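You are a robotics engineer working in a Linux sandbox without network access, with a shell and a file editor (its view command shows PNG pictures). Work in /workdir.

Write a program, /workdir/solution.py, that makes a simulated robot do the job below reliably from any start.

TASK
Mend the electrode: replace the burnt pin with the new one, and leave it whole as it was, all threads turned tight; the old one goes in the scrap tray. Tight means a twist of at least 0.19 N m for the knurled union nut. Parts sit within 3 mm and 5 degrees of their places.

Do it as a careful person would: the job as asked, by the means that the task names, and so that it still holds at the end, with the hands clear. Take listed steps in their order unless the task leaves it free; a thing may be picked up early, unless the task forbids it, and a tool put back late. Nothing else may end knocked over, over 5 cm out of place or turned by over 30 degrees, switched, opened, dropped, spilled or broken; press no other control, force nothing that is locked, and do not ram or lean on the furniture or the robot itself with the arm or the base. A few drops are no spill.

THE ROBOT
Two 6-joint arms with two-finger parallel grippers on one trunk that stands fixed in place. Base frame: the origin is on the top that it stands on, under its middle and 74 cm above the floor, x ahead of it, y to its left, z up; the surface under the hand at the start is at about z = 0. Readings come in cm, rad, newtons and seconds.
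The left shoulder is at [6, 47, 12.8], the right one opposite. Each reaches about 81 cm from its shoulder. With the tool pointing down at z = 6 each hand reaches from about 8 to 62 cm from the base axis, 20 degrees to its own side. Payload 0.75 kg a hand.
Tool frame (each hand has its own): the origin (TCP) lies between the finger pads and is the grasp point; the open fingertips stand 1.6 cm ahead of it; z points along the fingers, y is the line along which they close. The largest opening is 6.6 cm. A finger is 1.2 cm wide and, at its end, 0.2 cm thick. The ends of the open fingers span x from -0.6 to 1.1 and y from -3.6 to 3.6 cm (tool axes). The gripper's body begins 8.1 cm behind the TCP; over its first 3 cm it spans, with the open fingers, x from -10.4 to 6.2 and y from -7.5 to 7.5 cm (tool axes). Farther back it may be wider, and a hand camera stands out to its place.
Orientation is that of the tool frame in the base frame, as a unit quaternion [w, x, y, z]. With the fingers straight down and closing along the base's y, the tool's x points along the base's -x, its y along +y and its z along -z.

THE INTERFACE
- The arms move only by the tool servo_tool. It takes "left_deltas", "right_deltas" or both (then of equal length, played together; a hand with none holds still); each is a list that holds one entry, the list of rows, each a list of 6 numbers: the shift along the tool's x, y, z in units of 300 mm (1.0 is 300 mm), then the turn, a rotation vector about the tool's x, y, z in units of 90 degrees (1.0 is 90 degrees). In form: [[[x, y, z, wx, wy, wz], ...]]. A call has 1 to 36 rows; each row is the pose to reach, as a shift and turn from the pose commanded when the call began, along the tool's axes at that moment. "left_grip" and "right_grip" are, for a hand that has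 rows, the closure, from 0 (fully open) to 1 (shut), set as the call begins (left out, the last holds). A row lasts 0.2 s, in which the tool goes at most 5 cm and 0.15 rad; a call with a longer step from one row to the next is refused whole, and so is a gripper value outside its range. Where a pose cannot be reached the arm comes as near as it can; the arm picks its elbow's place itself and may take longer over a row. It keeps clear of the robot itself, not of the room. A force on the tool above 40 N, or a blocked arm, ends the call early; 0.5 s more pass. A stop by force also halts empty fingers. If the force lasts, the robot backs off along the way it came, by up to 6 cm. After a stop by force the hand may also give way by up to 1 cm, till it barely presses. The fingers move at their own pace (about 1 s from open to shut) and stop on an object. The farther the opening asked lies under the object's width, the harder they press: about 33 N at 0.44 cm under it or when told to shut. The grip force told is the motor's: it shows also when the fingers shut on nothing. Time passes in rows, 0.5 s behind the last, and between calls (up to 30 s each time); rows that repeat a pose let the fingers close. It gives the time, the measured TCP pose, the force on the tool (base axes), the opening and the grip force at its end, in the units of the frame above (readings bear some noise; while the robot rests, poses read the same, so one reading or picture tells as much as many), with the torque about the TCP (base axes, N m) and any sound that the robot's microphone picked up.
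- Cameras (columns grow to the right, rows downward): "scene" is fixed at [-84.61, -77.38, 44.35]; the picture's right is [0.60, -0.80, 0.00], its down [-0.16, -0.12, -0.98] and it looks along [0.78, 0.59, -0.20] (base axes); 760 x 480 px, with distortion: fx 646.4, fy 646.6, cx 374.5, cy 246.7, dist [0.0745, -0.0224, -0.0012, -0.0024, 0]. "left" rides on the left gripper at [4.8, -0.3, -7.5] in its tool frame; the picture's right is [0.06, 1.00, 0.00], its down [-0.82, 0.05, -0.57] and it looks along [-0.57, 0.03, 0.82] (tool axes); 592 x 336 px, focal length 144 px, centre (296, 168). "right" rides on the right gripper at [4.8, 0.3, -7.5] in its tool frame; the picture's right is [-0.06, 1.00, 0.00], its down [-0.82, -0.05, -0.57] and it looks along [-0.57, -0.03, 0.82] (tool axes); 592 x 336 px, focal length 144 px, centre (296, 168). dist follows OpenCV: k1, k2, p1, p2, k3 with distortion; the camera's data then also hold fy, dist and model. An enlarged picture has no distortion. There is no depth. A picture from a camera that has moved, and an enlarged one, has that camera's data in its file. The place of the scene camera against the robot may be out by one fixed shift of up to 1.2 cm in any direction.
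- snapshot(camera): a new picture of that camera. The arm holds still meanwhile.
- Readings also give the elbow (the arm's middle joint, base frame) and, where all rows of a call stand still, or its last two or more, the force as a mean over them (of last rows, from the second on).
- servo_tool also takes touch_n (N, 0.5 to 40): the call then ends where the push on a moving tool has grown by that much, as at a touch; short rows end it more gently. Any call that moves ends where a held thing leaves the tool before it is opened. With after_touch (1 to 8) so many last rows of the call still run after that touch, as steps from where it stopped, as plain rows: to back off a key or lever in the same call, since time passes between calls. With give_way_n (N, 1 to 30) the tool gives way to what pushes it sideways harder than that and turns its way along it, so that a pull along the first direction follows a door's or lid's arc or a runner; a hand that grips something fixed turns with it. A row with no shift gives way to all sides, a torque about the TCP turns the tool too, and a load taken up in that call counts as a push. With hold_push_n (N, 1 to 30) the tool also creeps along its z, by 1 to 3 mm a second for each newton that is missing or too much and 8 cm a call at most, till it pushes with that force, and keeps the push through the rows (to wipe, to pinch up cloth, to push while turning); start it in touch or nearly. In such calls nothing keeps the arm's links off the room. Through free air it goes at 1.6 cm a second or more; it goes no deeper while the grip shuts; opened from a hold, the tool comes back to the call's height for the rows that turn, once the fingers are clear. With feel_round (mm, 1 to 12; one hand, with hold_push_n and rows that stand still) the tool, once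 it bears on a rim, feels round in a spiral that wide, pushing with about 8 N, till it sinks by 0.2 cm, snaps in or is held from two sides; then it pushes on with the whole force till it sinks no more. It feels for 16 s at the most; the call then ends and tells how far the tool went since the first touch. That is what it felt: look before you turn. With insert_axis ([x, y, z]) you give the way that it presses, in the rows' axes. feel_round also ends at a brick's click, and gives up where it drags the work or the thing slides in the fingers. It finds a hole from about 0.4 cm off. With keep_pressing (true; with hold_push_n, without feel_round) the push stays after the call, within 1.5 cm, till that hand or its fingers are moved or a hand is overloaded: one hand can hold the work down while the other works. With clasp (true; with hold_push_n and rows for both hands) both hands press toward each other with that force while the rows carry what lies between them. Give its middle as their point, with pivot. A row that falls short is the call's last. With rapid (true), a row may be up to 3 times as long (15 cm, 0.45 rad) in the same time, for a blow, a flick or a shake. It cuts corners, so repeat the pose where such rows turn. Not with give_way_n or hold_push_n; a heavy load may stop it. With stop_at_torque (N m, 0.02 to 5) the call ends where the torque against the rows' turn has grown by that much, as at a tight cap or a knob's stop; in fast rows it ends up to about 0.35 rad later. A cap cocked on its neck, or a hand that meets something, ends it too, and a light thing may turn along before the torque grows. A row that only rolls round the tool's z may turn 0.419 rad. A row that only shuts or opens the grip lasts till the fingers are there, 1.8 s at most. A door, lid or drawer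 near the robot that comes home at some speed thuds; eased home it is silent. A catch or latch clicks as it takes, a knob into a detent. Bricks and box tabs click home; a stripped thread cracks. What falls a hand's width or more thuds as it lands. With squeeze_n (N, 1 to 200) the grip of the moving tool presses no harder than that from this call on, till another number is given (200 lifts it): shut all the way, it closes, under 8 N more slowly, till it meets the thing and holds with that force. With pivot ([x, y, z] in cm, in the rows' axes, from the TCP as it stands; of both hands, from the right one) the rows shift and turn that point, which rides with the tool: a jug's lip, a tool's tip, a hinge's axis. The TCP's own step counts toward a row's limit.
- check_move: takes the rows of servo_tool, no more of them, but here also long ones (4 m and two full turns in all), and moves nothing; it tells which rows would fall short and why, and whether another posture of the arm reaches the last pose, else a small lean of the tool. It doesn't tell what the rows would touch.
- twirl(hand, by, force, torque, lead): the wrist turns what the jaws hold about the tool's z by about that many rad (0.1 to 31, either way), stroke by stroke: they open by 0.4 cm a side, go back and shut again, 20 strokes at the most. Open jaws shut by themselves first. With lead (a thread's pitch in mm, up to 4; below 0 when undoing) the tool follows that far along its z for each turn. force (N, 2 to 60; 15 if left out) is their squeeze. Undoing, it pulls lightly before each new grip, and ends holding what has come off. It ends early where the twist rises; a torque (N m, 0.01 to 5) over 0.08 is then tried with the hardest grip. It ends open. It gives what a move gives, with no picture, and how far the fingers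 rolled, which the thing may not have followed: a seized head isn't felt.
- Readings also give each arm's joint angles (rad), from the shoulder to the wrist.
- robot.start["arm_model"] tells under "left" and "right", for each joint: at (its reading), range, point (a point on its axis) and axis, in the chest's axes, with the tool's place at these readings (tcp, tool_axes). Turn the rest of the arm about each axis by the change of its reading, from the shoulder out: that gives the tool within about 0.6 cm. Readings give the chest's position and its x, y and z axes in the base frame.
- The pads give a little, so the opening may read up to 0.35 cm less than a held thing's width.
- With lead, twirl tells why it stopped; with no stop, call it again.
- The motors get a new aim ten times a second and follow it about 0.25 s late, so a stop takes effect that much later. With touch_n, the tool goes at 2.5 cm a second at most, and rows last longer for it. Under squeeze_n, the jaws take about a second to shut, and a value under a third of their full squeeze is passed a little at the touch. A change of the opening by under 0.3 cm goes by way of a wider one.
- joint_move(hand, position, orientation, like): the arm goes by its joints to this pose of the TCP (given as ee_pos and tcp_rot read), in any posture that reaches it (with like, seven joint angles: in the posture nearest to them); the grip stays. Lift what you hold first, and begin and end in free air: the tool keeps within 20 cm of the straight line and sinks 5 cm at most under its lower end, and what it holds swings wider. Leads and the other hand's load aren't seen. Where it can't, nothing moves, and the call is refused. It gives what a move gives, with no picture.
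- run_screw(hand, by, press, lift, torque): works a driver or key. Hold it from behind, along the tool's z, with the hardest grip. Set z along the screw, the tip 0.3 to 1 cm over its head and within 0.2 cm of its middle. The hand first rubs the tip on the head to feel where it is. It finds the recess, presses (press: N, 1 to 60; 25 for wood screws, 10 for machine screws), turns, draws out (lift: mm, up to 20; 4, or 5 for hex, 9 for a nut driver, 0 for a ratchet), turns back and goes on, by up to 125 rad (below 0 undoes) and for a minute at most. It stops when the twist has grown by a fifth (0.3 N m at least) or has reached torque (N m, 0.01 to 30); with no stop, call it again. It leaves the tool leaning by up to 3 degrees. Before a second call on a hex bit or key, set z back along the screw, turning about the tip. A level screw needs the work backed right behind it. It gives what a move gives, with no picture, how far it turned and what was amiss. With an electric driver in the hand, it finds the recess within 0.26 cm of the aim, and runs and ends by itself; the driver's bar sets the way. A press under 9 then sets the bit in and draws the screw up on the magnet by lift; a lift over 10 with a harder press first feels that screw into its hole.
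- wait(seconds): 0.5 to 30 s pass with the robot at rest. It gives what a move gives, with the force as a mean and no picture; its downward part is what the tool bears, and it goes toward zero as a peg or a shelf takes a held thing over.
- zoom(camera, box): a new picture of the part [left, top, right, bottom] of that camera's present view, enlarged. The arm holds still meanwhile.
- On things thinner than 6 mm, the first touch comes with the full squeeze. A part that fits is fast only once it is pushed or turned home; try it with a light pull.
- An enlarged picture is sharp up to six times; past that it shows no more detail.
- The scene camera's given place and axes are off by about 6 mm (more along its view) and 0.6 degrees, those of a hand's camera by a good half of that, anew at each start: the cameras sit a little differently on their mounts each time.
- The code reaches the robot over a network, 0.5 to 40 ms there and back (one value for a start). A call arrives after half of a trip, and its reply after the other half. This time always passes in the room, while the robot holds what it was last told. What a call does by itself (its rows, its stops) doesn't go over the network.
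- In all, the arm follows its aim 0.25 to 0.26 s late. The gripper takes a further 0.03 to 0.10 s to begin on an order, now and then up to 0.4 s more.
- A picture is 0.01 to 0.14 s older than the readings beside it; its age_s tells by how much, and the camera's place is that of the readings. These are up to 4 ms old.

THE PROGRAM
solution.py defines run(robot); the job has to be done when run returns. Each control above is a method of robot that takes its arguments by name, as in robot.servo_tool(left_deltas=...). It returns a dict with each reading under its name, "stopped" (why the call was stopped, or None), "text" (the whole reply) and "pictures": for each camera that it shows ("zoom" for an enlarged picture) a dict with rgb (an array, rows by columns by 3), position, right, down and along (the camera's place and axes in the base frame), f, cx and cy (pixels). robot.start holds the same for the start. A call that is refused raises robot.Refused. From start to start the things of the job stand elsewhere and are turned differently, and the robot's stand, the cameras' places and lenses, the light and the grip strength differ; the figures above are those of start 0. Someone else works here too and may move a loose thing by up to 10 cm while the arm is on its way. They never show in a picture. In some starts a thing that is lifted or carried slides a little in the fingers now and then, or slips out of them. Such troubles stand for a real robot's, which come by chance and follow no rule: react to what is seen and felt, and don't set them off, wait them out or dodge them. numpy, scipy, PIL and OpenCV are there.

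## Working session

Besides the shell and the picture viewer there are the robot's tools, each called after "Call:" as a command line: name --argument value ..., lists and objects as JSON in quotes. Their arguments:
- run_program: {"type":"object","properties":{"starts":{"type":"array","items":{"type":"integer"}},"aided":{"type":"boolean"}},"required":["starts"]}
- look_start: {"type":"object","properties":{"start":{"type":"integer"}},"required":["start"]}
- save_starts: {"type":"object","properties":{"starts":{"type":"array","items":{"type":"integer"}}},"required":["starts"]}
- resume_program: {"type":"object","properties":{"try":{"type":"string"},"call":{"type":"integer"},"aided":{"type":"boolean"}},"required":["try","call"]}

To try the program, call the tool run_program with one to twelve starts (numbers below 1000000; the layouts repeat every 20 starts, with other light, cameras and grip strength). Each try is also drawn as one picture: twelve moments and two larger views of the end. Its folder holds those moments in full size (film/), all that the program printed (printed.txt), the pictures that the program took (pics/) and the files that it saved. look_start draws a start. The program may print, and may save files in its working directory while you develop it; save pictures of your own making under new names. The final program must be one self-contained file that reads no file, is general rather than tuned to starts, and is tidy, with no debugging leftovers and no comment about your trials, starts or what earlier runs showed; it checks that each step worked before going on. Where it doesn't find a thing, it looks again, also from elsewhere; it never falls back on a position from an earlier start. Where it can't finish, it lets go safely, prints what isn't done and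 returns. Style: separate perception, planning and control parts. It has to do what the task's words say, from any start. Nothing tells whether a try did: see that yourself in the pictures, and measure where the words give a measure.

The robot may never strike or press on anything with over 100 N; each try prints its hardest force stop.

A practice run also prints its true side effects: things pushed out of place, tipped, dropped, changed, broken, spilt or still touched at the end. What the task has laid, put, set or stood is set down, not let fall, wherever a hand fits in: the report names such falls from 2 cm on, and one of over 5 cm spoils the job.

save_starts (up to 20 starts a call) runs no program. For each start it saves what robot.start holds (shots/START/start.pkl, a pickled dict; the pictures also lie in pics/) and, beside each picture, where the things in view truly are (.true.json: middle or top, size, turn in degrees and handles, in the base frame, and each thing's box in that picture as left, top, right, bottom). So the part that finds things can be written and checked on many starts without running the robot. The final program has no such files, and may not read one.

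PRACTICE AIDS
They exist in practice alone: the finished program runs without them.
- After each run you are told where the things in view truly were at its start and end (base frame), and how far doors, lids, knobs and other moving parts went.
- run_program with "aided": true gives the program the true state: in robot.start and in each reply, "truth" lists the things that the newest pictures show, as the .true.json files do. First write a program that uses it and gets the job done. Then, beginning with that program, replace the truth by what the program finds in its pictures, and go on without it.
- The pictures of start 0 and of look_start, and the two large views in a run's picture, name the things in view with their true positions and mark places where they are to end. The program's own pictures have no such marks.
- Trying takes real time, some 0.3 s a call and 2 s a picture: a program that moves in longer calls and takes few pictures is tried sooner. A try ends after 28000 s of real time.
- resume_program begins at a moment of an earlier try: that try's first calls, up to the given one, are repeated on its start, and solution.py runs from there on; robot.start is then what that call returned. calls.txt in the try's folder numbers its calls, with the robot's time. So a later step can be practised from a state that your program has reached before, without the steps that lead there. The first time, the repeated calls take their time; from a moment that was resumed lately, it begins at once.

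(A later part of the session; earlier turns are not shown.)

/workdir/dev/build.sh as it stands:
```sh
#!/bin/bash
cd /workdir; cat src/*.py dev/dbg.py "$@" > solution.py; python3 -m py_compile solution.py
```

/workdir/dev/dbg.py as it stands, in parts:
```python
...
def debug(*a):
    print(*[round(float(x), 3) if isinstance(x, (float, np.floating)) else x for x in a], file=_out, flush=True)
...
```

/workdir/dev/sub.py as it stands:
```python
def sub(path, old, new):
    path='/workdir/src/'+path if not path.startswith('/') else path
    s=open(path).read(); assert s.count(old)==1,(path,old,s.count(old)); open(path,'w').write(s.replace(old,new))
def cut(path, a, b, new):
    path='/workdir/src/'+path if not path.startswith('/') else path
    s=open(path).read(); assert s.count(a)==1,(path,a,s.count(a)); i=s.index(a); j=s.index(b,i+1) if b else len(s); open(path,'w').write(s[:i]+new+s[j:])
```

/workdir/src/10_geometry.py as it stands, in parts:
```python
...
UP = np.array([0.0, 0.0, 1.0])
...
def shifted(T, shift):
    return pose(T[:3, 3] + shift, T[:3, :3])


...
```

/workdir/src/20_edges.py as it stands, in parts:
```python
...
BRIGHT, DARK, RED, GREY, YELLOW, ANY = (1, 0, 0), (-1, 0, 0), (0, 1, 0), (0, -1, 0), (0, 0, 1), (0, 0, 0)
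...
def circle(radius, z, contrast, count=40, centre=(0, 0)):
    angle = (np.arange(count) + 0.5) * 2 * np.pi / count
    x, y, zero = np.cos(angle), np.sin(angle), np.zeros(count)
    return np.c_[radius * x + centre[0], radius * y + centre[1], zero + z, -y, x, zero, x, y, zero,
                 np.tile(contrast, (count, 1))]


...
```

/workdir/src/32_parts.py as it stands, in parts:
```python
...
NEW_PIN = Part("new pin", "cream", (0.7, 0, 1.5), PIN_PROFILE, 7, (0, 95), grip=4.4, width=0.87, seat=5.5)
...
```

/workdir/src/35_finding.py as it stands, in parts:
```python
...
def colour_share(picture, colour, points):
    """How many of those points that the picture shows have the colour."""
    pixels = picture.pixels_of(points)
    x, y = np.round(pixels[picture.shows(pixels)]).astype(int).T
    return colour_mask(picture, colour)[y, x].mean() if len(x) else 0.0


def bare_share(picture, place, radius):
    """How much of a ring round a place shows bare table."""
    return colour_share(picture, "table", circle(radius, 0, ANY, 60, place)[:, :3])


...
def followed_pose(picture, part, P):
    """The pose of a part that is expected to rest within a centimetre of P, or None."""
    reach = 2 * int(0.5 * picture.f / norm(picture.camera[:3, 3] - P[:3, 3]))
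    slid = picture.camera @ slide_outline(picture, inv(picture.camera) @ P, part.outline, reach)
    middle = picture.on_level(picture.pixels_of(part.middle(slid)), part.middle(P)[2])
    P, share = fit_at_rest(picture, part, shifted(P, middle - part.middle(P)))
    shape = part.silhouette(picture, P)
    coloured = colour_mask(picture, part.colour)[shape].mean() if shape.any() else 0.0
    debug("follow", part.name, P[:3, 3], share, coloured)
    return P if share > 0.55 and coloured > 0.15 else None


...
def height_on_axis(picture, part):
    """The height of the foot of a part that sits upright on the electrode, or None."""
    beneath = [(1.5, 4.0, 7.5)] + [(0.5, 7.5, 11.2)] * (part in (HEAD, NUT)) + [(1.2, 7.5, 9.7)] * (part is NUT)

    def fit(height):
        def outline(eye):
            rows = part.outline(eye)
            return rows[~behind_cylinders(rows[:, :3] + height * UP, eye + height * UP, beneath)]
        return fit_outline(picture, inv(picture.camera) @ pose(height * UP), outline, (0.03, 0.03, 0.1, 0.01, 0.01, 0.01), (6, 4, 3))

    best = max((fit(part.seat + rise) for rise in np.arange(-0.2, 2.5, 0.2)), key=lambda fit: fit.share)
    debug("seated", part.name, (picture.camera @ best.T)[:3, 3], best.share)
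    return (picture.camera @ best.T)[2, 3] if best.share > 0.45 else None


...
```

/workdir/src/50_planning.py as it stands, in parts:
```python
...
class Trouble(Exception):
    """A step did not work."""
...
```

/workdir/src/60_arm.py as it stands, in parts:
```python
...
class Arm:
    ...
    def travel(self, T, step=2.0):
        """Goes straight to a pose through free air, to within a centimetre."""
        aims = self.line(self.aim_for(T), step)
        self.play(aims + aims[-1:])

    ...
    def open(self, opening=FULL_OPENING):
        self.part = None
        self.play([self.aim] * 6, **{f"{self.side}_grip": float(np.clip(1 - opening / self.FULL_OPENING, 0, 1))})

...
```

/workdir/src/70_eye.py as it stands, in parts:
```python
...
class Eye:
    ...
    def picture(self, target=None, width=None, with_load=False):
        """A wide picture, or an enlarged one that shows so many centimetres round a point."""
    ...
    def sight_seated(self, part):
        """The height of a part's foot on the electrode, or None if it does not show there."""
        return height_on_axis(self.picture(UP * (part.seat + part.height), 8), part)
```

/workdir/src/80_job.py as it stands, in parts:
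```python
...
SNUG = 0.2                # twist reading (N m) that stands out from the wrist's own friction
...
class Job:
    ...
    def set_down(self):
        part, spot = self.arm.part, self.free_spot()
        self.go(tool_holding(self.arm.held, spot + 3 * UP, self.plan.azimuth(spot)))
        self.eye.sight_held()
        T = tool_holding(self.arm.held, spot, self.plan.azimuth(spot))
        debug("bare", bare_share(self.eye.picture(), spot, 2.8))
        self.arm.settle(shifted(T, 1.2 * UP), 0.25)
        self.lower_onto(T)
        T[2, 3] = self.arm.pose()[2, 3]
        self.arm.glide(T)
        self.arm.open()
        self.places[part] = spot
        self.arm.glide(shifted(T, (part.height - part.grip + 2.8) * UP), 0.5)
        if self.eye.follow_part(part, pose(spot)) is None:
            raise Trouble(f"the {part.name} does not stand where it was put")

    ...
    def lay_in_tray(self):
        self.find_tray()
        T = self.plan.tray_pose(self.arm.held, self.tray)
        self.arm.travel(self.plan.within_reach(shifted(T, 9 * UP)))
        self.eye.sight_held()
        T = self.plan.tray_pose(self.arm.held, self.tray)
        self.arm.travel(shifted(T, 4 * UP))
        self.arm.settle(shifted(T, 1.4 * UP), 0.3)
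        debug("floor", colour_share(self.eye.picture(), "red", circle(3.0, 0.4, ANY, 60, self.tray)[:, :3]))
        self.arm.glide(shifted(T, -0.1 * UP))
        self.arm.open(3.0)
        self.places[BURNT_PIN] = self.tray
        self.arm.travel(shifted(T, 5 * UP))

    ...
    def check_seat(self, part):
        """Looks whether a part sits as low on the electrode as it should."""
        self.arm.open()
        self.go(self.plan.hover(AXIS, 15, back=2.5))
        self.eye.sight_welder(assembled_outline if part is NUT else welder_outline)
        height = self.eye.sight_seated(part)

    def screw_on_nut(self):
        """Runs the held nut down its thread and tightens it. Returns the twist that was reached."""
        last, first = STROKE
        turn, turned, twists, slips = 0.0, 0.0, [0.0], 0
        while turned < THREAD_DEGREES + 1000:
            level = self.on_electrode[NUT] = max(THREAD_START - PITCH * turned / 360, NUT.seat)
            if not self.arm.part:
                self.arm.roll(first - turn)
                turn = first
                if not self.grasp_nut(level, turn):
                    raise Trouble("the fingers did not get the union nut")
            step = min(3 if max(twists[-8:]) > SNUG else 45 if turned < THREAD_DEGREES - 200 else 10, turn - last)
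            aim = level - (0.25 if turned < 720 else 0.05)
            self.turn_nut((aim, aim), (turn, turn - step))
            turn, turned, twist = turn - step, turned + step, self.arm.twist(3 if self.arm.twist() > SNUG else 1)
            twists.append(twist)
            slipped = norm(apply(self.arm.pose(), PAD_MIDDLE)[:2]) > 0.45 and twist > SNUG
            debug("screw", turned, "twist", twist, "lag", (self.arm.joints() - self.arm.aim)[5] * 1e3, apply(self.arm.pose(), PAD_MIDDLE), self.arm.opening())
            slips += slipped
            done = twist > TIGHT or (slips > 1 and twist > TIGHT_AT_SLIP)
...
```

```bash
cd /workdir && for k in seated held floor bare contents; do echo "== $k"; grep "^$k" runs/020_start*/out.txt | sed 's/runs.020_start//; s/.out.txt//' | sort -k2,3 -s | cut -c1-100 | paste - - ; done
```

```text
== seated
81:seated electrode head [ 0.05 -0.    7.02] 0.938	83:seated electrode head [0.01 0.07 7.05] 0.887
84:seated electrode head [0.02 0.04 7.06] 0.897	85:seated electrode head [0.03 0.01 7.01] 0.891
86:seated electrode head [-0.05  0.07  7.08] 0.872	87:seated electrode head [-0.02  0.04  7.04] 0.916
88:seated electrode head [0.   0.02 7.04] 0.776	89:seated electrode head [0.   0.04 6.92] 0.708
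90:seated electrode head [0.01 0.07 6.98] 0.788	81:seated new pin [0.03 0.   5.57] 0.573
82:seated new pin [-0.05 -0.01  5.78] 0.564	83:seated new pin [-0.02  0.02  5.51] 0.597
84:seated new pin [0.   0.   5.52] 0.627	85:seated new pin [0.03 0.   5.54] 0.623
86:seated new pin [-0.02 -0.    5.67] 0.579	87:seated new pin [-0.01  0.02  5.44] 0.611
88:seated new pin [0.02 0.01 5.46] 0.686	89:seated new pin [ 0.01 -0.01  5.5 ] 0.703
90:seated new pin [-0.02  0.    5.55] 0.724	81:seated union nut [ 0.02 -0.03  6.71] 0.882
83:seated union nut [-0.01  0.03  6.69] 0.88	84:seated union nut [0.   0.   6.62] 0.826
85:seated union nut [ 0.01 -0.02  6.72] 0.946	86:seated union nut [-0.01  0.03  6.65] 0.796
87:seated union nut [0.01 0.   6.71] 0.815	88:seated union nut [ 0.01 -0.01  6.65] 0.741
89:seated union nut [0.03 0.03 6.63] 0.713	90:seated union nut [0.01 0.01 6.63] 0.759
== held
81:held burnt pin 0.975 0.953 [0.  0.  0.5]	82:held burnt pin 1.0 1.0 [0.  0.  0.5]
83:held burnt pin 0.974 1.0 [0.   0.   0.35]	84:held burnt pin 1.0 1.0 [0.   0.   0.35]
85:held burnt pin 0.865 0.949 [0.   0.   0.35]	86:held burnt pin 1.0 1.0 [0.   0.   0.35]
87:held burnt pin 0.973 0.65 [0.  0.  0.2]	88:held burnt pin 1.0 1.0 [0.   0.   0.35]
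89:held burnt pin 1.0 0.976 [0.   0.   0.35]	90:held burnt pin 1.0 1.0 [0.  0.  0.5]
81:held electrode head 0.904 0.889 [0.  0.  0.2]	81:held electrode head 0.792 0.868 [0.   0.   0.35]
82:held electrode head 0.946 0.938 [0.  0.  0.2]	83:held electrode head 0.835 0.866 [0.  0.  0.2]
83:held electrode head 0.853 0.833 [0.   0.   0.35]	84:held electrode head 0.878 0.865 [0.  0.  0.2]
84:held electrode head 0.895 0.937 [0.  0.  0.2]	85:held electrode head 0.905 0.96 [0.  0.  0.2]
85:held electrode head 0.842 0.857 [0.   0.   0.35]	86:held electrode head 0.831 0.878 [0.  0.  0.2]
86:held electrode head 0.846 0.912 [0.   0.   0.35]	87:held electrode head 0.92 0.933 [0.  0.  0.2]
87:held electrode head 0.878 0.836 [0.  0.  0.2]	88:held electrode head 0.959 0.945 [0.  0.  0.2]
88:held electrode head 0.8 0.878 [0.  0.  0.2]	89:held electrode head 0.904 0.808 [0.  0.  0.2]
89:held electrode head 0.827 0.684 [0.  0.  0.2]	90:held electrode head 0.882 0.921 [0.  0.  0.2]
90:held electrode head 0.822 0.878 [0.  0.  0.2]	81:held new pin 0.647 0.636 [0.   0.   0.35]
82:held new pin 0.562 0.78 [0.  0.  0.2]	83:held new pin 0.733 0.761 [0.   0.   0.35]
84:held new pin 0.635 0.51 [0.   0.   0.35]	85:held new pin 0.518 0.475 [0.  0.  0.5]
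86:held new pin 0.566 0.547 [0.  0.  0.2]	87:held new pin 0.642 0.615 [0.  0.  0.2]
88:held new pin 0.725 0.815 [0.  0.  0.5]	89:held new pin 0.87 0.855 [0.  0.  0.2]
90:held new pin 0.63 0.745 [0.   0.   0.35]	81:held union nut 0.839 0.84 [0.  0.  0.2]
81:held union nut 0.685 0.732 [0.  0.  0.2]	82:held union nut 0.638 0.884 [0.   0.   0.35]
83:held union nut 0.769 0.752 [0.   0.   0.35]	83:held union nut 0.722 0.755 [0.  0.  0.2]
84:held union nut 0.768 0.777 [0.  0.  0.2]	84:held union nut 0.699 0.693 [0.  0.  0.2]
85:held union nut 0.761 0.741 [0.  0.  0.2]	85:held union nut 0.721 0.67 [0.  0.  0.2]
86:held union nut 0.864 0.802 [0.  0.  0.2]	86:held union nut 0.793 0.765 [0.  0.  0.2]
87:held union nut 0.795 0.836 [0.  0.  0.2]	87:held union nut 0.777 0.738 [0.  0.  0.2]
88:held union nut 0.679 0.811 [0.   0.   0.35]	88:held union nut 0.618 0.725 [0.  0.  0.2]
89:held union nut 0.733 0.743 [0.  0.  0.2]	89:held union nut 0.654 0.714 [0.   0.   0.35]
90:held union nut 0.774 0.748 [0.  0.  0.2]	90:held union nut 0.722 0.692 [0.  0.  0.2]
== floor
81:floor 1.0	82:floor 1.0
83:floor 1.0	84:floor 1.0
85:floor 1.0	86:floor 1.0
87:floor 1.0	88:floor 1.0
89:floor 1.0	90:floor 1.0
== bare
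81:bare 1.0	81:bare 1.0
82:bare 1.0	82:bare 1.0
83:bare 1.0	83:bare 1.0
84:bare 1.0	84:bare 1.0
85:bare 1.0	85:bare 1.0
86:bare 1.0	86:bare 1.0
87:bare 1.0	87:bare 1.0
88:bare 1.0	88:bare 1.0
89:bare 1.0	89:bare 1.0
90:bare 1.0	90:bare 1.0
== contents
87:contents 5.549	82:contents 5.972
84:contents 6.083	90:contents 6.083
83:contents 6.101	81:contents 6.123
86:contents 6.173	88:contents 6.195
85:contents 6.265	89:contents 6.32
```

```bash
cd /workdir && for s in 81 84 89; do echo "== $s"; grep -B9 -A6 "TROUBLE" runs/020_start$s/out.txt | grep -v "^glide\|sag" | cut -c1-200; grep "^spot" runs/020_start$s/out.txt; done
```

```text
== 81
  pic 43 call 233
  pic 44 call 235
   rests [(0, 0.9), (90, 0.45), (180, 0.86)]
sight union nut (array([ 9.44,  0.2 , -0.01]), 0, np.float64(0.9))
  pic 45 call 240
follow union nut [ 9.38 -0.64  0.01] 0.036 0.0
TROUBLE the union nut is no longer where it was 495.3
  pic 46 call 242
  pic 47 call 244
   rests [(0, 0.89), (90, 0.45), (180, 0.84)]
sight union nut (array([10.12,  6.07, -0.01]), 0, np.float64(0.89))
spot [9.5 0.  0. ]
spot [9.5 4.5 0. ]
spot [ 9.5 -7.   0. ]
== 84
CHECKPOINT 220 fitting the head
  pic 43 call 222
  pic 44 call 224
   rests [(0, 0.87), (90, 0.45), (180, 0.83)]
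sight union nut (array([ 9.53,  0.05, -0.01]), 0, np.float64(0.87))
  pic 45 call 228
follow union nut [10.68  0.44  0.  ] 0.0 0.0
TROUBLE the union nut is no longer where it was 475.9
  pic 46 call 230
  pic 47 call 232
   rests [(0, 0.88), (90, 0.47), (180, 0.84)]
sight union nut (array([ 7.93, -7.85, -0.01]), 0, np.float64(0.88))
  pic 48 call 236
follow union nut [ 7.95 -7.88 -0.1 ] 0.732 0.777
  pic 49 call 238
follow union nut [ 7.97 -7.88 -0.05] 0.55 0.827
TROUBLE the union nut is no longer where it was 490.2
  pic 50 call 240
  pic 51 call 242
   rests [(0, 0.93), (90, 0.45), (180, 0.83)]
sight union nut (array([ 7.93, -7.86,  0.  ]), 0, np.float64(0.93))
spot [9.5 0.  0. ]
spot [ 9.5 -7.   0. ]
== 89
CHECKPOINT 183 fitting the new pin
  pic 35 call 185
  pic 36 call 187
   rests [(0, 0.85), (100, 0.57), (180, 0.73)]
sight electrode head (array([ 9.63,  3.14, -0.02]), 0, np.float64(0.85))
  pic 37 call 191
follow electrode head [ 9.75  3.68 -0.02] 0.038 0.0
TROUBLE the electrode head is no longer where it was 411.6
  pic 38 call 193
  pic 39 call 195
   rests [(0, 0.89), (100, 0.59), (180, 0.74)]
sight electrode head (array([ 8.75, -2.85, -0.02]), 0, np.float64(0.89))
spot [-9.5  0.   0. ]
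spot [9.5 3.  0. ]
```

```bash
cd /workdir && cat > /tmp/e.py <<'E'
exec(open('/workdir/dev/sub.py').read())
J='80_job.py'
sub(J,'''        height = self.eye.sight_seated(part)
''','''        height = self.eye.sight_seated(part)
        if height is None:
            raise Trouble(f"the {part.name} does not show on the electrode")
        if height > part.seat + (0.6 if part is NEW_PIN else 0.28):
            self.on_electrode[part] = height
            raise Trouble(f"the {part.name} sits {height - part.seat:.1f} cm too high")
''')
sub(J,'''        debug("floor", colour_share(self.eye.picture(), "red", circle(3.0, 0.4, ANY, 60, self.tray)[:, :3]))
''','''        if colour_share(self.eye.picture(), "red", circle(4.0, 0.4, ANY, 60, self.tray)[:, :3]) < 0.9:
            self.arm.travel(shifted(T, 4 * UP))
            raise Trouble("the scrap tray is no longer where it was")
''')
sub(J,'''        debug("bare", bare_share(self.eye.picture(), spot, 2.8))
''','''        if bare_share(self.eye.picture(), spot, 2.6) < 0.85:
            raise Trouble("the place on the table is no longer free")
''')
sub(J,'3 if max(twists[-8:]) > SNUG','1.5 if max(twists[-12:]) > SNUG')
sub('35_finding.py','return P if share > 0.55 and coloured > 0.15','return P if share > 0.42 and coloured > 0.15')
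sub('35_finding.py','if best.share > 0.45 else None','if best.share > 0.35 else None')
E
python3 /tmp/e.py && dev/build.sh
```

```text
(no output)
```

Call:
run_program --starts '[91,92,93,94,95,96,97,98,99,100]' --aided true

```text
start 91: the program ran to its end; ended at 331 s after 133 calls; force stops 0; side effects: none; picture: runs/021_start91/film.png
truly, at the start (base frame, cm): new pin middle [17.2, -23.5, 2.9], turned -100.0 degrees; electrode head middle [13.0, 0.0, 8.4], turned -90.0 degrees; knurled union nut middle [13.0, 0.0, 7.7], turned -90.0 degrees; burnt pin middle [13.0, 0.0, 8.4], turned -90.0 degrees; scrap tray top [13.5, 22.5, 0.4], turned -87.0 degrees; leaflet middle [38.1, 12.8, 13.3], turned -95.0 degrees; pin stand middle [12.5, -16.5, 1.0], turned -90.0 degrees; scrap tray middle [13.5, 22.5, 1.5], turned -87.0 degrees
truly, at the end (base frame, cm): new pin middle [17.2, -23.5, 2.9], turned -100.0 degrees; electrode head middle [13.0, 0.0, 8.4], turned -32.0 degrees; knurled union nut middle [13.0, 0.0, 8.3], turned -65.0 degrees; burnt pin middle [13.0, 0.0, 8.4], turned -84.0 degrees; scrap tray top [13.5, 22.5, 0.4], turned -87.0 degrees; leaflet middle [38.1, 12.8, 13.3], turned -95.0 degrees; scrap tray middle [13.5, 22.5, 1.5], turned -87.0 degrees; pin stand middle [12.5, -16.5, 1.0], turned -90.0 degrees
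Trouble: the union nut slipped out of the fingers.
Trouble: something is in the hand's way.
Trouble: something is in the hand's way.
Trouble: the union nut slipped out of the fingers.
Trouble: the union nut was not found.
Not done: taking off the union nut, taking off the head, scrapping the burnt pin, fitting the new pin, fitting the head, tightening the union nut.

start 92: the program ran to its end; ended at 823 s after 374 calls; force stops 0; side effects: none; picture: runs/021_start92/film.png
truly, at the start (base frame, cm): new pin middle [8.0, -26.1, 2.9], turned 164.0 degrees; electrode head middle [23.0, 0.0, 8.4], turned -90.0 degrees; knurled union nut middle [23.0, 0.0, 7.7], turned -90.0 degrees; burnt pin middle [23.0, 0.0, 8.4], turned -90.0 degrees; scrap tray top [23.5, 22.5, 0.4], turned -87.0 degrees; leaflet middle [47.7, -12.4, 13.3], turned -82.0 degrees; pin stand middle [22.5, -16.5, 1.0], turned -90.0 degrees; scrap tray middle [23.5, 22.5, 1.5], turned -87.0 degrees
truly, at the end (base frame, cm): new pin middle [23.0, 0.0, 8.4], turned 154.0 degrees; electrode head middle [23.0, 0.0, 8.4], turned -48.0 degrees; knurled union nut middle [23.0, 0.0, 7.7], turned 13.0 degrees; burnt pin middle [23.5, 20.4, 1.1], turned 88.0 degrees; scrap tray top [23.5, 22.5, 0.4], turned -87.0 degrees; pin stand middle [22.5, -16.5, 1.0], turned -90.0 degrees; leaflet middle [47.7, -12.4, 13.3], turned -82.0 degrees; scrap tray middle [23.5, 22.5, 1.5], turned -87.0 degrees
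The union nut is tight: the wrist read 0.45 N m.
The electrode is mended.

start 93: the program ran to its end; ended at 786 s after 368 calls; force stops 0; side effects: none; picture: runs/021_start93/film.png
truly, at the start (base frame, cm): new pin middle [0.5, -21.2, 2.9], turned 60.0 degrees; electrode head middle [13.0, -10.0, 8.4], turned -90.0 degrees; knurled union nut middle [13.0, -10.0, 7.7], turned -90.0 degrees; burnt pin middle [13.0, -10.0, 8.4], turned -90.0 degrees; scrap tray top [13.5, 12.5, 0.4], turned -87.0 degrees; leaflet middle [44.1, -16.2, 13.3], turned -80.0 degrees
truly, at the end (base frame, cm): new pin middle [13.0, -10.0, 8.4], turned 36.0 degrees; electrode head middle [13.0, -10.0, 8.4], turned -40.0 degrees; knurled union nut middle [13.0, -10.0, 7.7], turned 54.0 degrees; burnt pin middle [13.1, 10.2, 1.1], turned 16.0 degrees; scrap tray top [13.5, 12.5, 0.4], turned -87.0 degrees; pin stand middle [12.5, -26.5, 1.0], turned -90.0 degrees; leaflet middle [44.1, -16.2, 13.3], turned -80.0 degrees; scrap tray middle [13.5, 12.5, 1.5], turned -87.0 degrees
The union nut is tight: the wrist read 0.68 N m.
The electrode is mended.

start 94: the program ran to its end; ended at 244 s after 107 calls; force stops 0; side effects: none; picture: runs/021_start94/film.png
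truly, at the start (base frame, cm): new pin middle [6.1, 8.6, 2.9], turned 3.0 degrees; electrode head middle [13.0, 0.0, 8.4], turned -90.0 degrees; knurled union nut middle [13.0, 0.0, 7.7], turned -90.0 degrees; burnt pin middle [13.0, 0.0, 8.4], turned -90.0 degrees; scrap tray top [13.5, 22.5, 0.4], turned -87.0 degrees; scrap tray middle [13.5, 22.5, 1.5], turned -87.0 degrees
truly, at the end (base frame, cm): new pin middle [6.1, 8.6, 2.9], turned 3.0 degrees; electrode head middle [13.0, 0.0, 8.4], turned -80.0 degrees; knurled union nut middle [24.0, 5.7, 1.0], turned -60.0 degrees; burnt pin middle [13.0, 0.0, 8.4], turned -91.0 degrees; scrap tray top [13.5, 22.5, 0.4], turned -87.0 degrees; leaflet middle [47.1, -10.6, 13.3], turned -79.0 degrees; scrap tray middle [13.5, 22.5, 1.5], turned -87.0 degrees; pin stand middle [12.5, -16.5, 1.0], turned -90.0 degrees
Trouble: the union nut slipped out of the fingers.
Trouble: the union nut lies on its side.
Trouble: the union nut lies on its side.
Trouble: the union nut lies on its side.
Trouble: the union nut lies on its side.
Not done: taking off the union nut, taking off the head, scrapping the burnt pin, fitting the new pin, fitting the head, tightening the union nut.

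start 95: the program ran to its end; ended at 406 s after 206 calls; force stops 0; side effects: none; picture: runs/021_start95/film.png
truly, at the start (base frame, cm): new pin middle [22.8, -15.7, 2.9], turned -69.0 degrees; electrode head middle [13.0, -10.0, 8.4], turned -90.0 degrees; knurled union nut middle [13.0, -10.0, 7.7], turned -90.0 degrees; burnt pin middle [13.0, -10.0, 8.4], turned -90.0 degrees; pin stand middle [12.5, -26.5, 1.0], turned -90.0 degrees; leaflet middle [45.8, -6.7, 13.3], turned -100.0 degrees
truly, at the end (base frame, cm): new pin middle [13.0, -10.0, 8.4], turned -51.0 degrees; electrode head middle [26.8, -5.5, 1.4], turned -110.0 degrees; knurled union nut middle [22.5, -9.7, 1.0], turned -129.0 degrees; burnt pin middle [13.2, 10.3, 1.1], turned 15.0 degrees; scrap tray top [13.5, 12.5, 0.4], turned -87.0 degrees; leaflet middle [45.8, -6.7, 13.3], turned -100.0 degrees; scrap tray middle [13.5, 12.5, 1.5], turned -87.0 degrees; pin stand middle [12.5, -26.5, 1.0], turned -90.0 degrees
Trouble: the electrode head slipped out of the fingers.
Trouble: the electrode head lies on its side.
Trouble: the electrode head lies on its side.
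Trouble: the electrode head lies on its side.
Trouble: the electrode head lies on its side.
Not done: fitting the head, tightening the union nut.

start 96: the program ran to its end; ended at 809 s after 376 calls; force stops 0; side effects: none; picture: runs/021_start96/film.png
truly, at the start (base frame, cm): new pin middle [16.7, -21.4, 2.9], turned -110.0 degrees; electrode head middle [23.0, 0.0, 8.4], turned -90.0 degrees; knurled union nut middle [23.0, 0.0, 7.7], turned -90.0 degrees; burnt pin middle [23.0, 0.0, 8.4], turned -90.0 degrees; scrap tray top [23.5, 22.5, 0.4], turned -87.0 degrees; leaflet middle [46.8, 1.9, 13.3], turned -98.0 degrees; pin stand middle [22.5, -16.5, 1.0], turned -90.0 degrees; scrap tray middle [23.5, 22.5, 1.5], turned -87.0 degrees
truly, at the end (base frame, cm): new pin middle [23.0, 0.0, 8.4], turned -95.0 degrees; electrode head middle [23.0, 0.0, 8.4], turned -86.0 degrees; knurled union nut middle [23.0, 0.0, 7.7], turned 51.0 degrees; burnt pin middle [23.6, 20.3, 1.1], turned 143.0 degrees; scrap tray top [23.5, 22.5, 0.4], turned -87.0 degrees; leaflet middle [46.8, 1.9, 13.3], turned -98.0 degrees; pin stand middle [22.5, -16.5, 1.0], turned -90.0 degrees; scrap tray middle [23.5, 22.5, 1.5], turned -87.0 degrees
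The union nut is tight: the wrist read 0.47 N m.
The electrode is mended.

start 97: the program ran to its end; ended at 777 s after 363 calls; force stops 0; side effects: none; picture: runs/021_start97/film.png
truly, at the start (base frame, cm): new pin middle [21.6, -35.2, 2.9], turned -66.0 degrees; electrode head middle [23.0, -10.0, 8.4], turned -90.0 degrees; knurled union nut middle [23.0, -10.0, 7.7], turned -90.0 degrees; burnt pin middle [23.0, -10.0, 8.4], turned -90.0 degrees; scrap tray top [23.5, 12.5, 0.4], turned -87.0 degrees; pin stand middle [22.5, -26.5, 1.0], turned -90.0 degrees; leaflet middle [48.4, -11.4, 13.3], turned -69.0 degrees
truly, at the end (base frame, cm): new pin middle [23.0, -10.0, 8.4], turned -38.0 degrees; electrode head middle [23.0, -10.0, 8.4], turned -42.0 degrees; knurled union nut middle [23.0, -10.0, 7.7], turned 54.0 degrees; burnt pin middle [22.6, 10.5, 1.1], turned -9.0 degrees; scrap tray top [23.5, 12.5, 0.4], turned -87.0 degrees; pin stand middle [22.5, -26.5, 1.0], turned -90.0 degrees; leaflet middle [48.4, -11.4, 13.3], turned -69.0 degrees; scrap tray middle [23.5, 12.5, 1.5], turned -87.0 degrees
The union nut is tight: the wrist read 0.47 N m.
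The electrode is mended.

start 98: the program ran to its end; ended at 763 s after 354 calls; force stops 0; side effects: none; picture: runs/021_start98/film.png
truly, at the start (base frame, cm): new pin middle [19.6, -0.1, 2.9], turned -140.0 degrees; electrode head middle [13.0, -10.0, 8.4], turned -90.0 degrees; knurled union nut middle [13.0, -10.0, 7.7], turned -90.0 degrees; burnt pin middle [13.0, -10.0, 8.4], turned -90.0 degrees; scrap tray top [13.5, 12.5, 0.4], turned -87.0 degrees; scrap tray middle [13.5, 12.5, 1.5], turned -87.0 degrees; leaflet middle [44.3, -14.0, 13.3], turned -92.0 degrees; pin stand middle [12.5, -26.5, 1.0], turned -90.0 degrees
truly, at the end (base frame, cm): new pin middle [13.0, -10.0, 8.4], turned -134.0 degrees; electrode head middle [13.0, -10.0, 8.4], turned -52.0 degrees; knurled union nut middle [13.0, -10.0, 7.7], turned 39.0 degrees; burnt pin middle [13.4, 10.3, 1.1], turned 12.0 degrees; scrap tray top [13.5, 12.5, 0.4], turned -87.0 degrees; pin stand middle [12.5, -26.5, 1.0], turned -90.0 degrees; leaflet middle [44.3, -14.0, 13.3], turned -92.0 degrees; scrap tray middle [13.5, 12.5, 1.5], turned -87.0 degrees
The union nut is tight: the wrist read 0.58 N m.
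The electrode is mended.

start 99: the program ran to its end; ended at 788 s after 369 calls; force stops 0; side effects: none; picture: runs/021_start99/film.png
truly, at the start (base frame, cm): new pin middle [12.6, -20.3, 2.9], turned -71.0 degrees; electrode head middle [28.0, -5.0, 8.4], turned -90.0 degrees; knurled union nut middle [28.0, -5.0, 7.7], turned -90.0 degrees; burnt pin middle [28.0, -5.0, 8.4], turned -90.0 degrees; scrap tray top [28.5, 17.5, 0.4], turned -87.0 degrees; pin stand middle [27.5, -21.5, 1.0], turned -90.0 degrees; leaflet middle [52.3, -14.3, 13.3], turned -85.0 degrees; scrap tray middle [28.5, 17.5, 1.5], turned -87.0 degrees
truly, at the end (base frame, cm): new pin middle [28.0, -5.0, 8.4], turned -83.0 degrees; electrode head middle [28.0, -5.0, 8.4], turned -80.0 degrees; knurled union nut middle [28.0, -5.0, 7.7], turned 47.0 degrees; burnt pin middle [27.3, 15.6, 1.1], turned -23.0 degrees; scrap tray top [28.5, 17.5, 0.4], turned -87.0 degrees; pin stand middle [27.5, -21.5, 1.0], turned -90.0 degrees; leaflet middle [52.3, -14.3, 13.3], turned -85.0 degrees; scrap tray middle [28.5, 17.5, 1.5], turned -87.0 degrees
The union nut is tight: the wrist read 0.70 N m.
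The electrode is mended.

start 100: the program ran to its end; ended at 765 s after 357 calls; force stops 0; side effects: none; picture: runs/021_start100/film.png
truly, at the start (base frame, cm): new pin middle [18.1, -18.8, 2.9], turned -79.0 degrees; electrode head middle [8.0, -10.0, 8.4], turned -90.0 degrees; knurled union nut middle [8.0, -10.0, 7.7], turned -90.0 degrees; burnt pin middle [8.0, -10.0, 8.4], turned -90.0 degrees; scrap tray top [8.5, 12.5, 0.4], turned -87.0 degrees; pin stand middle [7.5, -26.5, 1.0], turned -90.0 degrees; leaflet middle [33.1, -1.5, 13.3], turned -91.0 degrees
truly, at the end (base frame, cm): new pin middle [8.0, -10.0, 8.4], turned -88.0 degrees; electrode head middle [8.0, -10.0, 8.4], turned -84.0 degrees; knurled union nut middle [8.0, -10.0, 7.7], turned 41.0 degrees; burnt pin middle [8.1, 10.3, 1.1], turned 9.0 degrees; scrap tray top [8.5, 12.5, 0.4], turned -87.0 degrees; pin stand middle [7.5, -26.5, 1.0], turned -90.0 degrees; leaflet middle [33.1, -1.5, 13.3], turned -91.0 degrees; scrap tray middle [8.5, 12.5, 1.5], turned -87.0 degrees
The union nut is tight: the wrist read 0.55 N m.
The electrode is mended.
```

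```bash
cd /workdir; tail -n +1 runs/021_start91/out.txt | awk '/CHECKPOINT/{c++} c>=3' | grep -v "sag" | tail -n 62 | cut -c1-250; for s in 94 95; do echo "== $s"; grep -B7 -A6 "TROUBLE.*slipped" runs/021_start$s/out.txt | cut -c1-260; done
```

```text
glide [ 0.09 -0.18  8.68] miss [-0.04  0.22 -0.13] [0.06 0.03 0.08]
glide [ 0.09 -0.18  8.68] miss [ 0.09 -0.03 -0.09] [-0.29  0.12  0.09]
shut 4.12
glide [-0.09  0.18  8.65] miss [-0.11  0.16  0.05] [ 0.8   0.09 -0.23]
glide [ 0.09 -0.18  8.75] miss [-0.12 -0.1   0.14] [-0.12 -0.28 -0.08]
glide [ 0.09 -0.18  8.75] miss [ 0.1  -0.04  0.23] [ 0.18  0.23 -0.08]
glide [ 0.09 -0.18  8.75] miss [0.17 0.02 0.17] [ 0.45 -0.22 -0.07]
glide [ 0.09 -0.18  8.75] miss [ 0.15 -0.04 -0.11] [-0.13 -0.26 -0.01]
glide [ 0.09 -0.18  8.75] miss [-0.1  -0.19  0.02] [-0.55  0.14 -0.08]
glide [ 0.09 -0.18  8.75] miss [-0.09  0.08 -0.13] [ 0.32  0.   -0.06]
shut 4.12
glide [-0.09  0.18  8.72] miss [-0.09  0.1   0.02] [ 0.12  0.11 -0.08]
glide [ 0.09 -0.18  8.83] miss [-0.15  0.02 -0.08] [-0.35  0.01  0.17]
glide [ 0.09 -0.18  8.83] miss [-0.05  0.06 -0.03] [-0.   -0.07  0.08]
shut 4.12
glide [-0.09  0.18  8.87] miss [-0.02 -0.    0.04] [-0.04  0.08 -0.09]
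glide [ 0.09 -0.18  8.9 ] miss [ 0.04 -0.12 -0.04] [-0.36  0.02  0.08]
shut 4.12
glide [-0.09  0.18  8.94] miss [-0.12  0.16  0.02] [ 0.35  0.25 -0.08]
glide [ 0.09 -0.18  8.98] miss [-0.15 -0.06 -0.24] [0.06 0.03 0.09]
glide [ 0.09 -0.18  8.98] miss [-0.05 -0.04  0.21] [ 0.06  0.03 -0.08]
shut 4.12
glide [-0.09  0.18  9.29] miss [-0.07  0.08 -0.03] [-0.07  0.24  0.06]
glide [ 0.09 -0.18  9.05] miss [0.18 0.2  0.09] [ 0.06  0.03 -0.09]
glide [ 0.09 -0.18  9.05] miss [ 0.04  0.03 -0.02] [ 0.25 -0.1  -0.08]
shut 4.12
glide [-0.09  0.18  9.11] miss [-0.08  0.07  0.05] [ 0.19  0.21 -0.09]
glide [ 0.09 -0.18  9.13] miss [-0.14 -0.11  0.04] [0.03 0.18 0.08]
glide [ 0.09 -0.18  9.13] miss [-0.03 -0.15  0.05] [-0.06 -0.17 -0.18]
glide [ 0.09 -0.18  9.13] miss [-0.04  0.04  0.14] [ 0.21  0.05 -0.09]
shut 4.12
glide [-0.09  0.18  9.34] miss [-0.07  0.04  0.03] [0.18 0.22 0.06]
glide [ 0.09 -0.18  9.2 ] miss [ 0.03 -0.02 -0.13] [-0.2   0.06  0.33]
shut 4.12
glide [-0.11  0.21 10.78] miss [-0.01 -0.05 -0.33] [-0.26  0.02 -0.03]
glide [-0.11  0.21 12.18] miss [ 0.07 -0.1  -0.15] [-0.51  0.03 -0.07]
   [93 servo_tool] stopped in row 12 (right hand): the held thing left the tool; the commanded pose is now the measured one | stopped in row 12 (right hand): the held thing left the tool; the commanded pose is now the measured one
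TROUBLE the union nut slipped out of the fingers 239.3
glide [ 0.09 -0.18 11.7 ] miss [0.09 0.36 1.48] [ 1.9  -0.1  -0.08]
TROUBLE something is in the hand's way 254.1
glide [ 0.09 -0.18 11.7 ] miss [0.08 0.19 1.49] [ 1.78 -0.29 -0.08]
TROUBLE something is in the hand's way 260.3
glide [ 0.09 -0.18 11.7 ] miss [0.05 0.32 1.42] [ 1.8  -0.04 -0.17]
glide [ 0.09 -0.18 11.7 ] miss [0.13 0.13 0.24] [ 0.35 -0.18 -0.16]
glide [ 0.09 -0.18  9.2 ] miss [-0.1   0.03 -0.01] [0.06 0.02 0.07]
shut 4.03
glide [-0.09  0.18  9.26] miss [-0.01 -0.07  0.02] [-0.32 -0.15  0.31]
glide [ 0.09 -0.18  9.25] miss [ 0.   -0.19 -0.35] [-0.77  0.02  0.39]
glide [ 0.09 -0.18  9.25] miss [0.03 0.14 0.2 ] [ 0.45 -0.23 -0.19]
glide [ 0.09 -0.18  9.25] miss [-0.05  0.29  0.26] [ 0.73  0.   -0.08]
glide [ 0.09 -0.18  9.25] miss [-0.05 -0.13 -0.15] [-0.35  0.01 -0.02]
glide [ 0.09 -0.18  9.25] miss [-0.06 -0.07 -0.15] [-0.1  -0.01 -0.02]
shut 4.05
   [118 servo_tool] stopped in row 22 (right hand): the held thing left the tool; the commanded pose is now the measured one | stopped in row 22 (right hand): the held thing left the tool; the commanded pose is now the measured one
TROUBLE the union nut slipped out of the fingers 307.5
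  pic 13 call 122
  pic 14 call 124
  pic 15 call 126
  pic 16 call 128
  pic 17 call 130
  pic 18 call 132
TROUBLE the union nut was not found 329.3
== 94
glide [-0.09  0.06 10.97] miss [ 0.08 -0.06 -0.11] [-0.04  0.15 -0.2 ]
glide [-0.09  0.06 12.37] miss [ 0.04 -0.12 -0.04] [-0.41 -0.04 -0.11]
glide [-0.09  0.06 14.77] miss [-0.02  0.01 -0.09] [-0.04  0.12 -0.02]
  pic 13 call 84
spot [9.5 0.  0. ]
  pic 14 call 86
   [88 servo_tool] stopped in row 7 (right hand): the held thing left the tool; the commanded pose is now the measured one | stopped in row 7 (right hand): the held thing left the tool; the commanded pose is now the measured one
TROUBLE the union nut slipped out of the fingers 224.6
  pic 15 call 92
  pic 16 call 94
   rests [(0, 0.82), (90, 0.48), (180, 0.89)]
sight union nut (array([11.04,  5.66,  1.96]), 180, np.float64(0.89))
TROUBLE the union nut lies on its side 231.8
  pic 17 call 96
== 95
glide [9.67 6.36 2.9 ] miss [-0.06 -0.04  0.06] [-0.1   0.02  0.2 ]
  sag [ 3.24 16.77  9.91  2.21  0.11  0.7 ]
  pic 38 call 184
follow electrode head [ 9.6   6.19 -0.07] 0.872 0.928
shut 2.29
glide [9.67 6.38 4.4 ] miss [-0.11 -0.31 -0.71] [-0.71  0.41  0.22]
   [187 servo_tool] stopped in row 7 (right hand): the held thing left the tool; the commanded pose is now the measured one | stopped in row 7 (right hand): the held thing left the tool; the commanded pose is now the measured one
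TROUBLE the electrode head slipped out of the fingers 387.3
  pic 39 call 191
  pic 40 call 193
   rests [(0, 0.67), (100, 0.59), (180, 0.96)]
sight electrode head (array([13.96,  4.32,  2.71]), 180, np.float64(0.96))
TROUBLE the electrode head lies on its side 393.6
  pic 41 call 195
```

View /workdir/runs/021_start91/film.png

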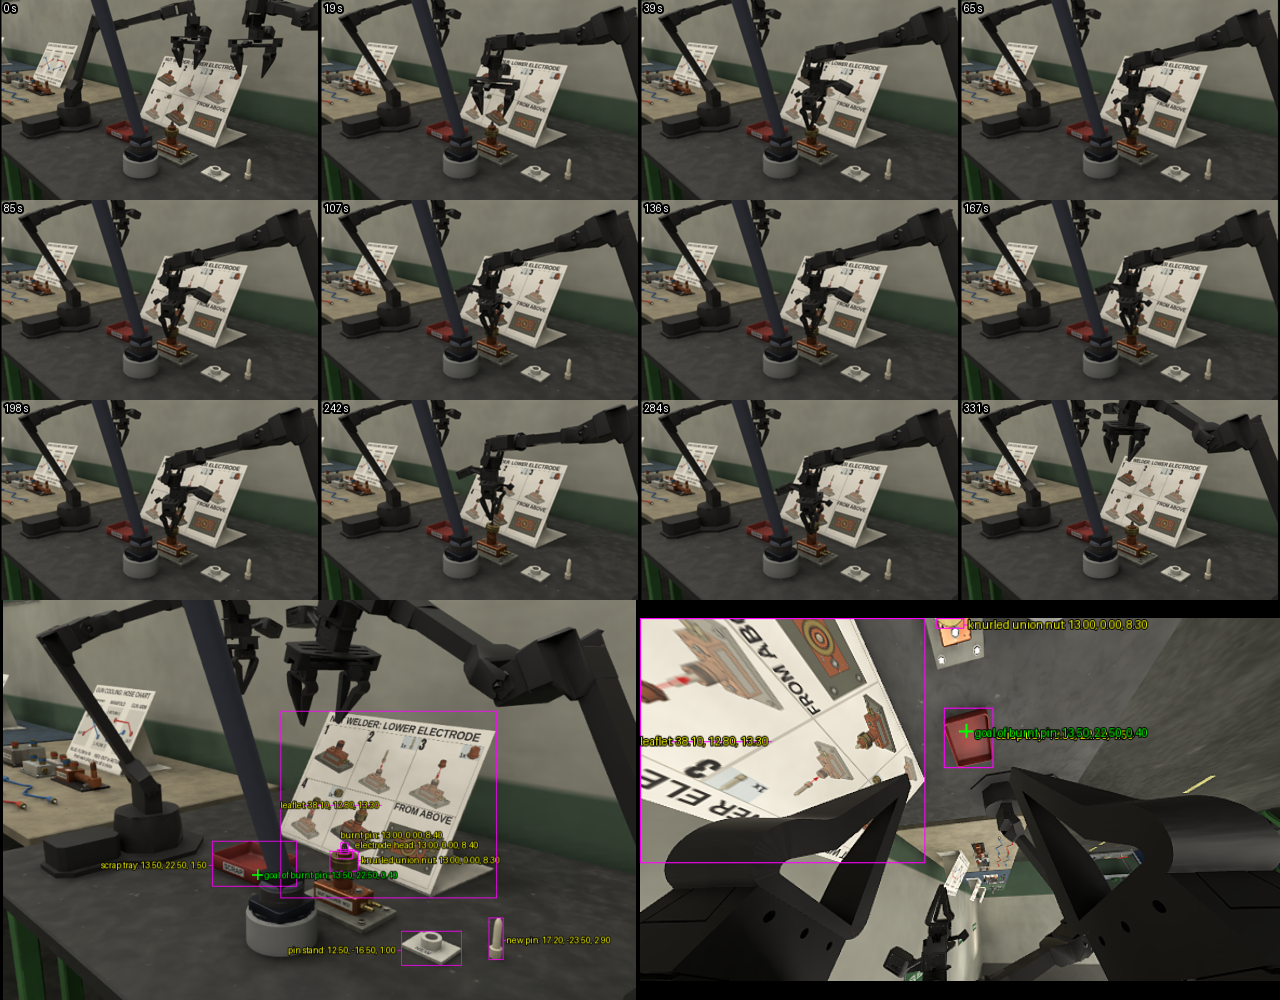

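```bash
cd /workdir && ls runs/021_start91 runs/021_start91/film; sed -n '90,97p;114,123p' runs/021_start91/calls.txt | cut -c1-420; python3 dev/sheet.py 021_start91 "[13,14]" 2 1; cat dev/sheet.py
```

```text
runs/021_start91:
calls.txt
ck1.pkl
ck22.pkl
ck7.pkl
film
film.png
out.txt
p000.pkl
p001.pkl
p002.pkl
p003.pkl
p004.pkl
p005.pkl
p006.pkl
p007.pkl
p008.pkl
p009.pkl
p010.pkl
p011.pkl
p012.pkl
p013.pkl
p014.pkl
p015.pkl
p016.pkl
p017.pkl
p018.pkl
pics
printed.txt
solution.py

runs/021_start91/film:
00_0s.png
01_19s.png
02_39s.png
03_65s.png
04_85s.png
05_107s.png
06_136s.png
07_167s.png
08_198s.png
09_242s.png
10_284s.png
11_331s.png
90 228.3 s servo_tool
91 231.2 s servo_tool
92 234.4 s servo_tool
93 237.2 s servo_tool
94 239.3 s wait
95 241.8 s servo_tool
96 249.0 s servo_tool
97 250.7 s servo_tool
114 294.4 s servo_tool
115 296.3 s servo_tool
116 298.4 s servo_tool
117 300.5 s servo_tool
118 305.4 s servo_tool
119 307.5 s wait
120 310.0 s servo_tool
121 312.2 s servo_tool
122 312.2 s snapshot
123 314.2 s servo_tool
exec(open('/workdir/dev/lib.py').read())
run=sys.argv[1]; ks=eval(sys.argv[2]); cols=int(sys.argv[3]) if len(sys.argv)>3 else 4; s=float(sys.argv[4]) if len(sys.argv)>4 else .75
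ims=[]
for k in ks:
    try: p=load(run,k)
    except FileNotFoundError: break
    im=cv2.resize(p['pic'].rgb,None,fx=s,fy=s,interpolation=cv2.INTER_AREA).copy(); cv2.putText(im,str(k),(2,14),0,.5,(255,255,0),1); ims.append(im)
save(ims,cols=cols)
```

```bash
cd /workdir && cat > solution.py <<'E'
def run(robot):
    print(robot.start["text"])
    print(robot.wait(seconds=1.5)["text"])
E
```

```text
(no output)
```

Call:
resume_program --try "021_start91" --call 118

```text
start 91: the program ran to its end; ended at 308 s after 1 calls; force stops 0; side effects: nutw nut is still touched; picture: runs/022_start91/film.png
truly, at the start (base frame, cm): new pin middle [17.2, -23.5, 2.9], turned -100.0 degrees; electrode head middle [13.0, 0.0, 8.4], turned -90.0 degrees; knurled union nut middle [13.0, 0.0, 7.7], turned -90.0 degrees; burnt pin middle [13.0, 0.0, 8.4], turned -90.0 degrees; scrap tray top [13.5, 22.5, 0.4], turned -87.0 degrees; leaflet middle [38.1, 12.8, 13.3], turned -95.0 degrees; pin stand middle [12.5, -16.5, 1.0], turned -90.0 degrees; scrap tray middle [13.5, 22.5, 1.5], turned -87.0 degrees
truly, at the end (base frame, cm): new pin middle [17.2, -23.5, 2.9], turned -100.0 degrees; electrode head middle [12.9, -0.2, 8.6], turned -54.0 degrees; knurled union nut middle [12.9, -0.2, 8.7], turned -98.0 degrees; burnt pin middle [12.9, -0.2, 8.5], turned -90.0 degrees; scrap tray top [13.5, 22.5, 0.4], turned -87.0 degrees; pin stand middle [12.5, -16.5, 1.0], turned -90.0 degrees; scrap tray middle [13.5, 22.5, 1.5], turned -87.0 degrees; leaflet middle [38.1, 12.8, 13.3], turned -95.0 degrees
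time: 305.4
left_ee_pos: [25.9, 42.91, 32.19]
left_tcp_rot: [0.003, 0.087, 0.996, -0.001]
left_wrist_force: [0.5, 1.1, 0.5]
left_torque: [0.01, -0.02, -0.01]
left_grip_width: 6.6
left_finger_force: 0.1
left_joint angles: [0.201, -0.466, 0.0, 1.7, 0.002, 1.899, 0.026]
left_elbow: [-2.01, 48.61, 42.29]
right_ee_pos: [14.88, 2.03, 10.48]
right_tcp_rot: [0.034, -0.431, 0.901, 0.046]
right_wrist_force: [0.7, -0.6, -1.0]
right_torque: [-0.01, 0.01, 0.08]
right_grip_width: 0.0
right_finger_force: 25.8
right_joint angles: [1.391, 0.449, 0.0, 1.356, 0.0, 1.223, 0.499]
right_elbow: [9.3, -28.91, 37.3]
right joints allow a turn about the tool's z of: [2.443, -3.491]
chest position: [-0.01, 0.0, 12.8]
chest axes: [[1.0, 0.0, 0.0], [0.0, 1.0, 0.0], [0.0, 0.0, 1.0]]
stopped in row 22 (right hand): the held thing left the tool; the commanded pose is now the measured one
time: 307.5
left_ee_pos: [25.9, 42.92, 32.19]
left_tcp_rot: [0.003, 0.087, 0.996, -0.001]
left_wrist_force: [-1.1, -0.5, -0.4]
left_mean force: [-0.08, 0.03, -0.17]
left_torque: [0.02, 0.02, 0.01]
left_grip_width: 6.6
left_finger_force: 0.0
left_joint angles: [0.201, -0.466, 0.0, 1.7, 0.002, 1.899, 0.026]
left_elbow: [-2.01, 48.61, 42.29]
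right_ee_pos: [14.91, 2.04, 10.49]
right_tcp_rot: [0.034, -0.429, 0.901, 0.046]
right_wrist_force: [1.3, 0.1, -1.5]
right_mean force: [1.0, -0.17, -1.19]
right_torque: [0.03, 0.01, 0.04]
right_grip_width: 0.0
right_finger_force: 25.3
right_joint angles: [1.391, 0.449, 0.0, 1.356, 0.0, 1.223, 0.501]
right_elbow: [9.3, -28.91, 37.3]
chest position: [-0.01, 0.0, 12.8]
chest axes: [[1.0, 0.0, 0.0], [0.0, 1.0, 0.0], [0.0, 0.0, 1.0]]
```

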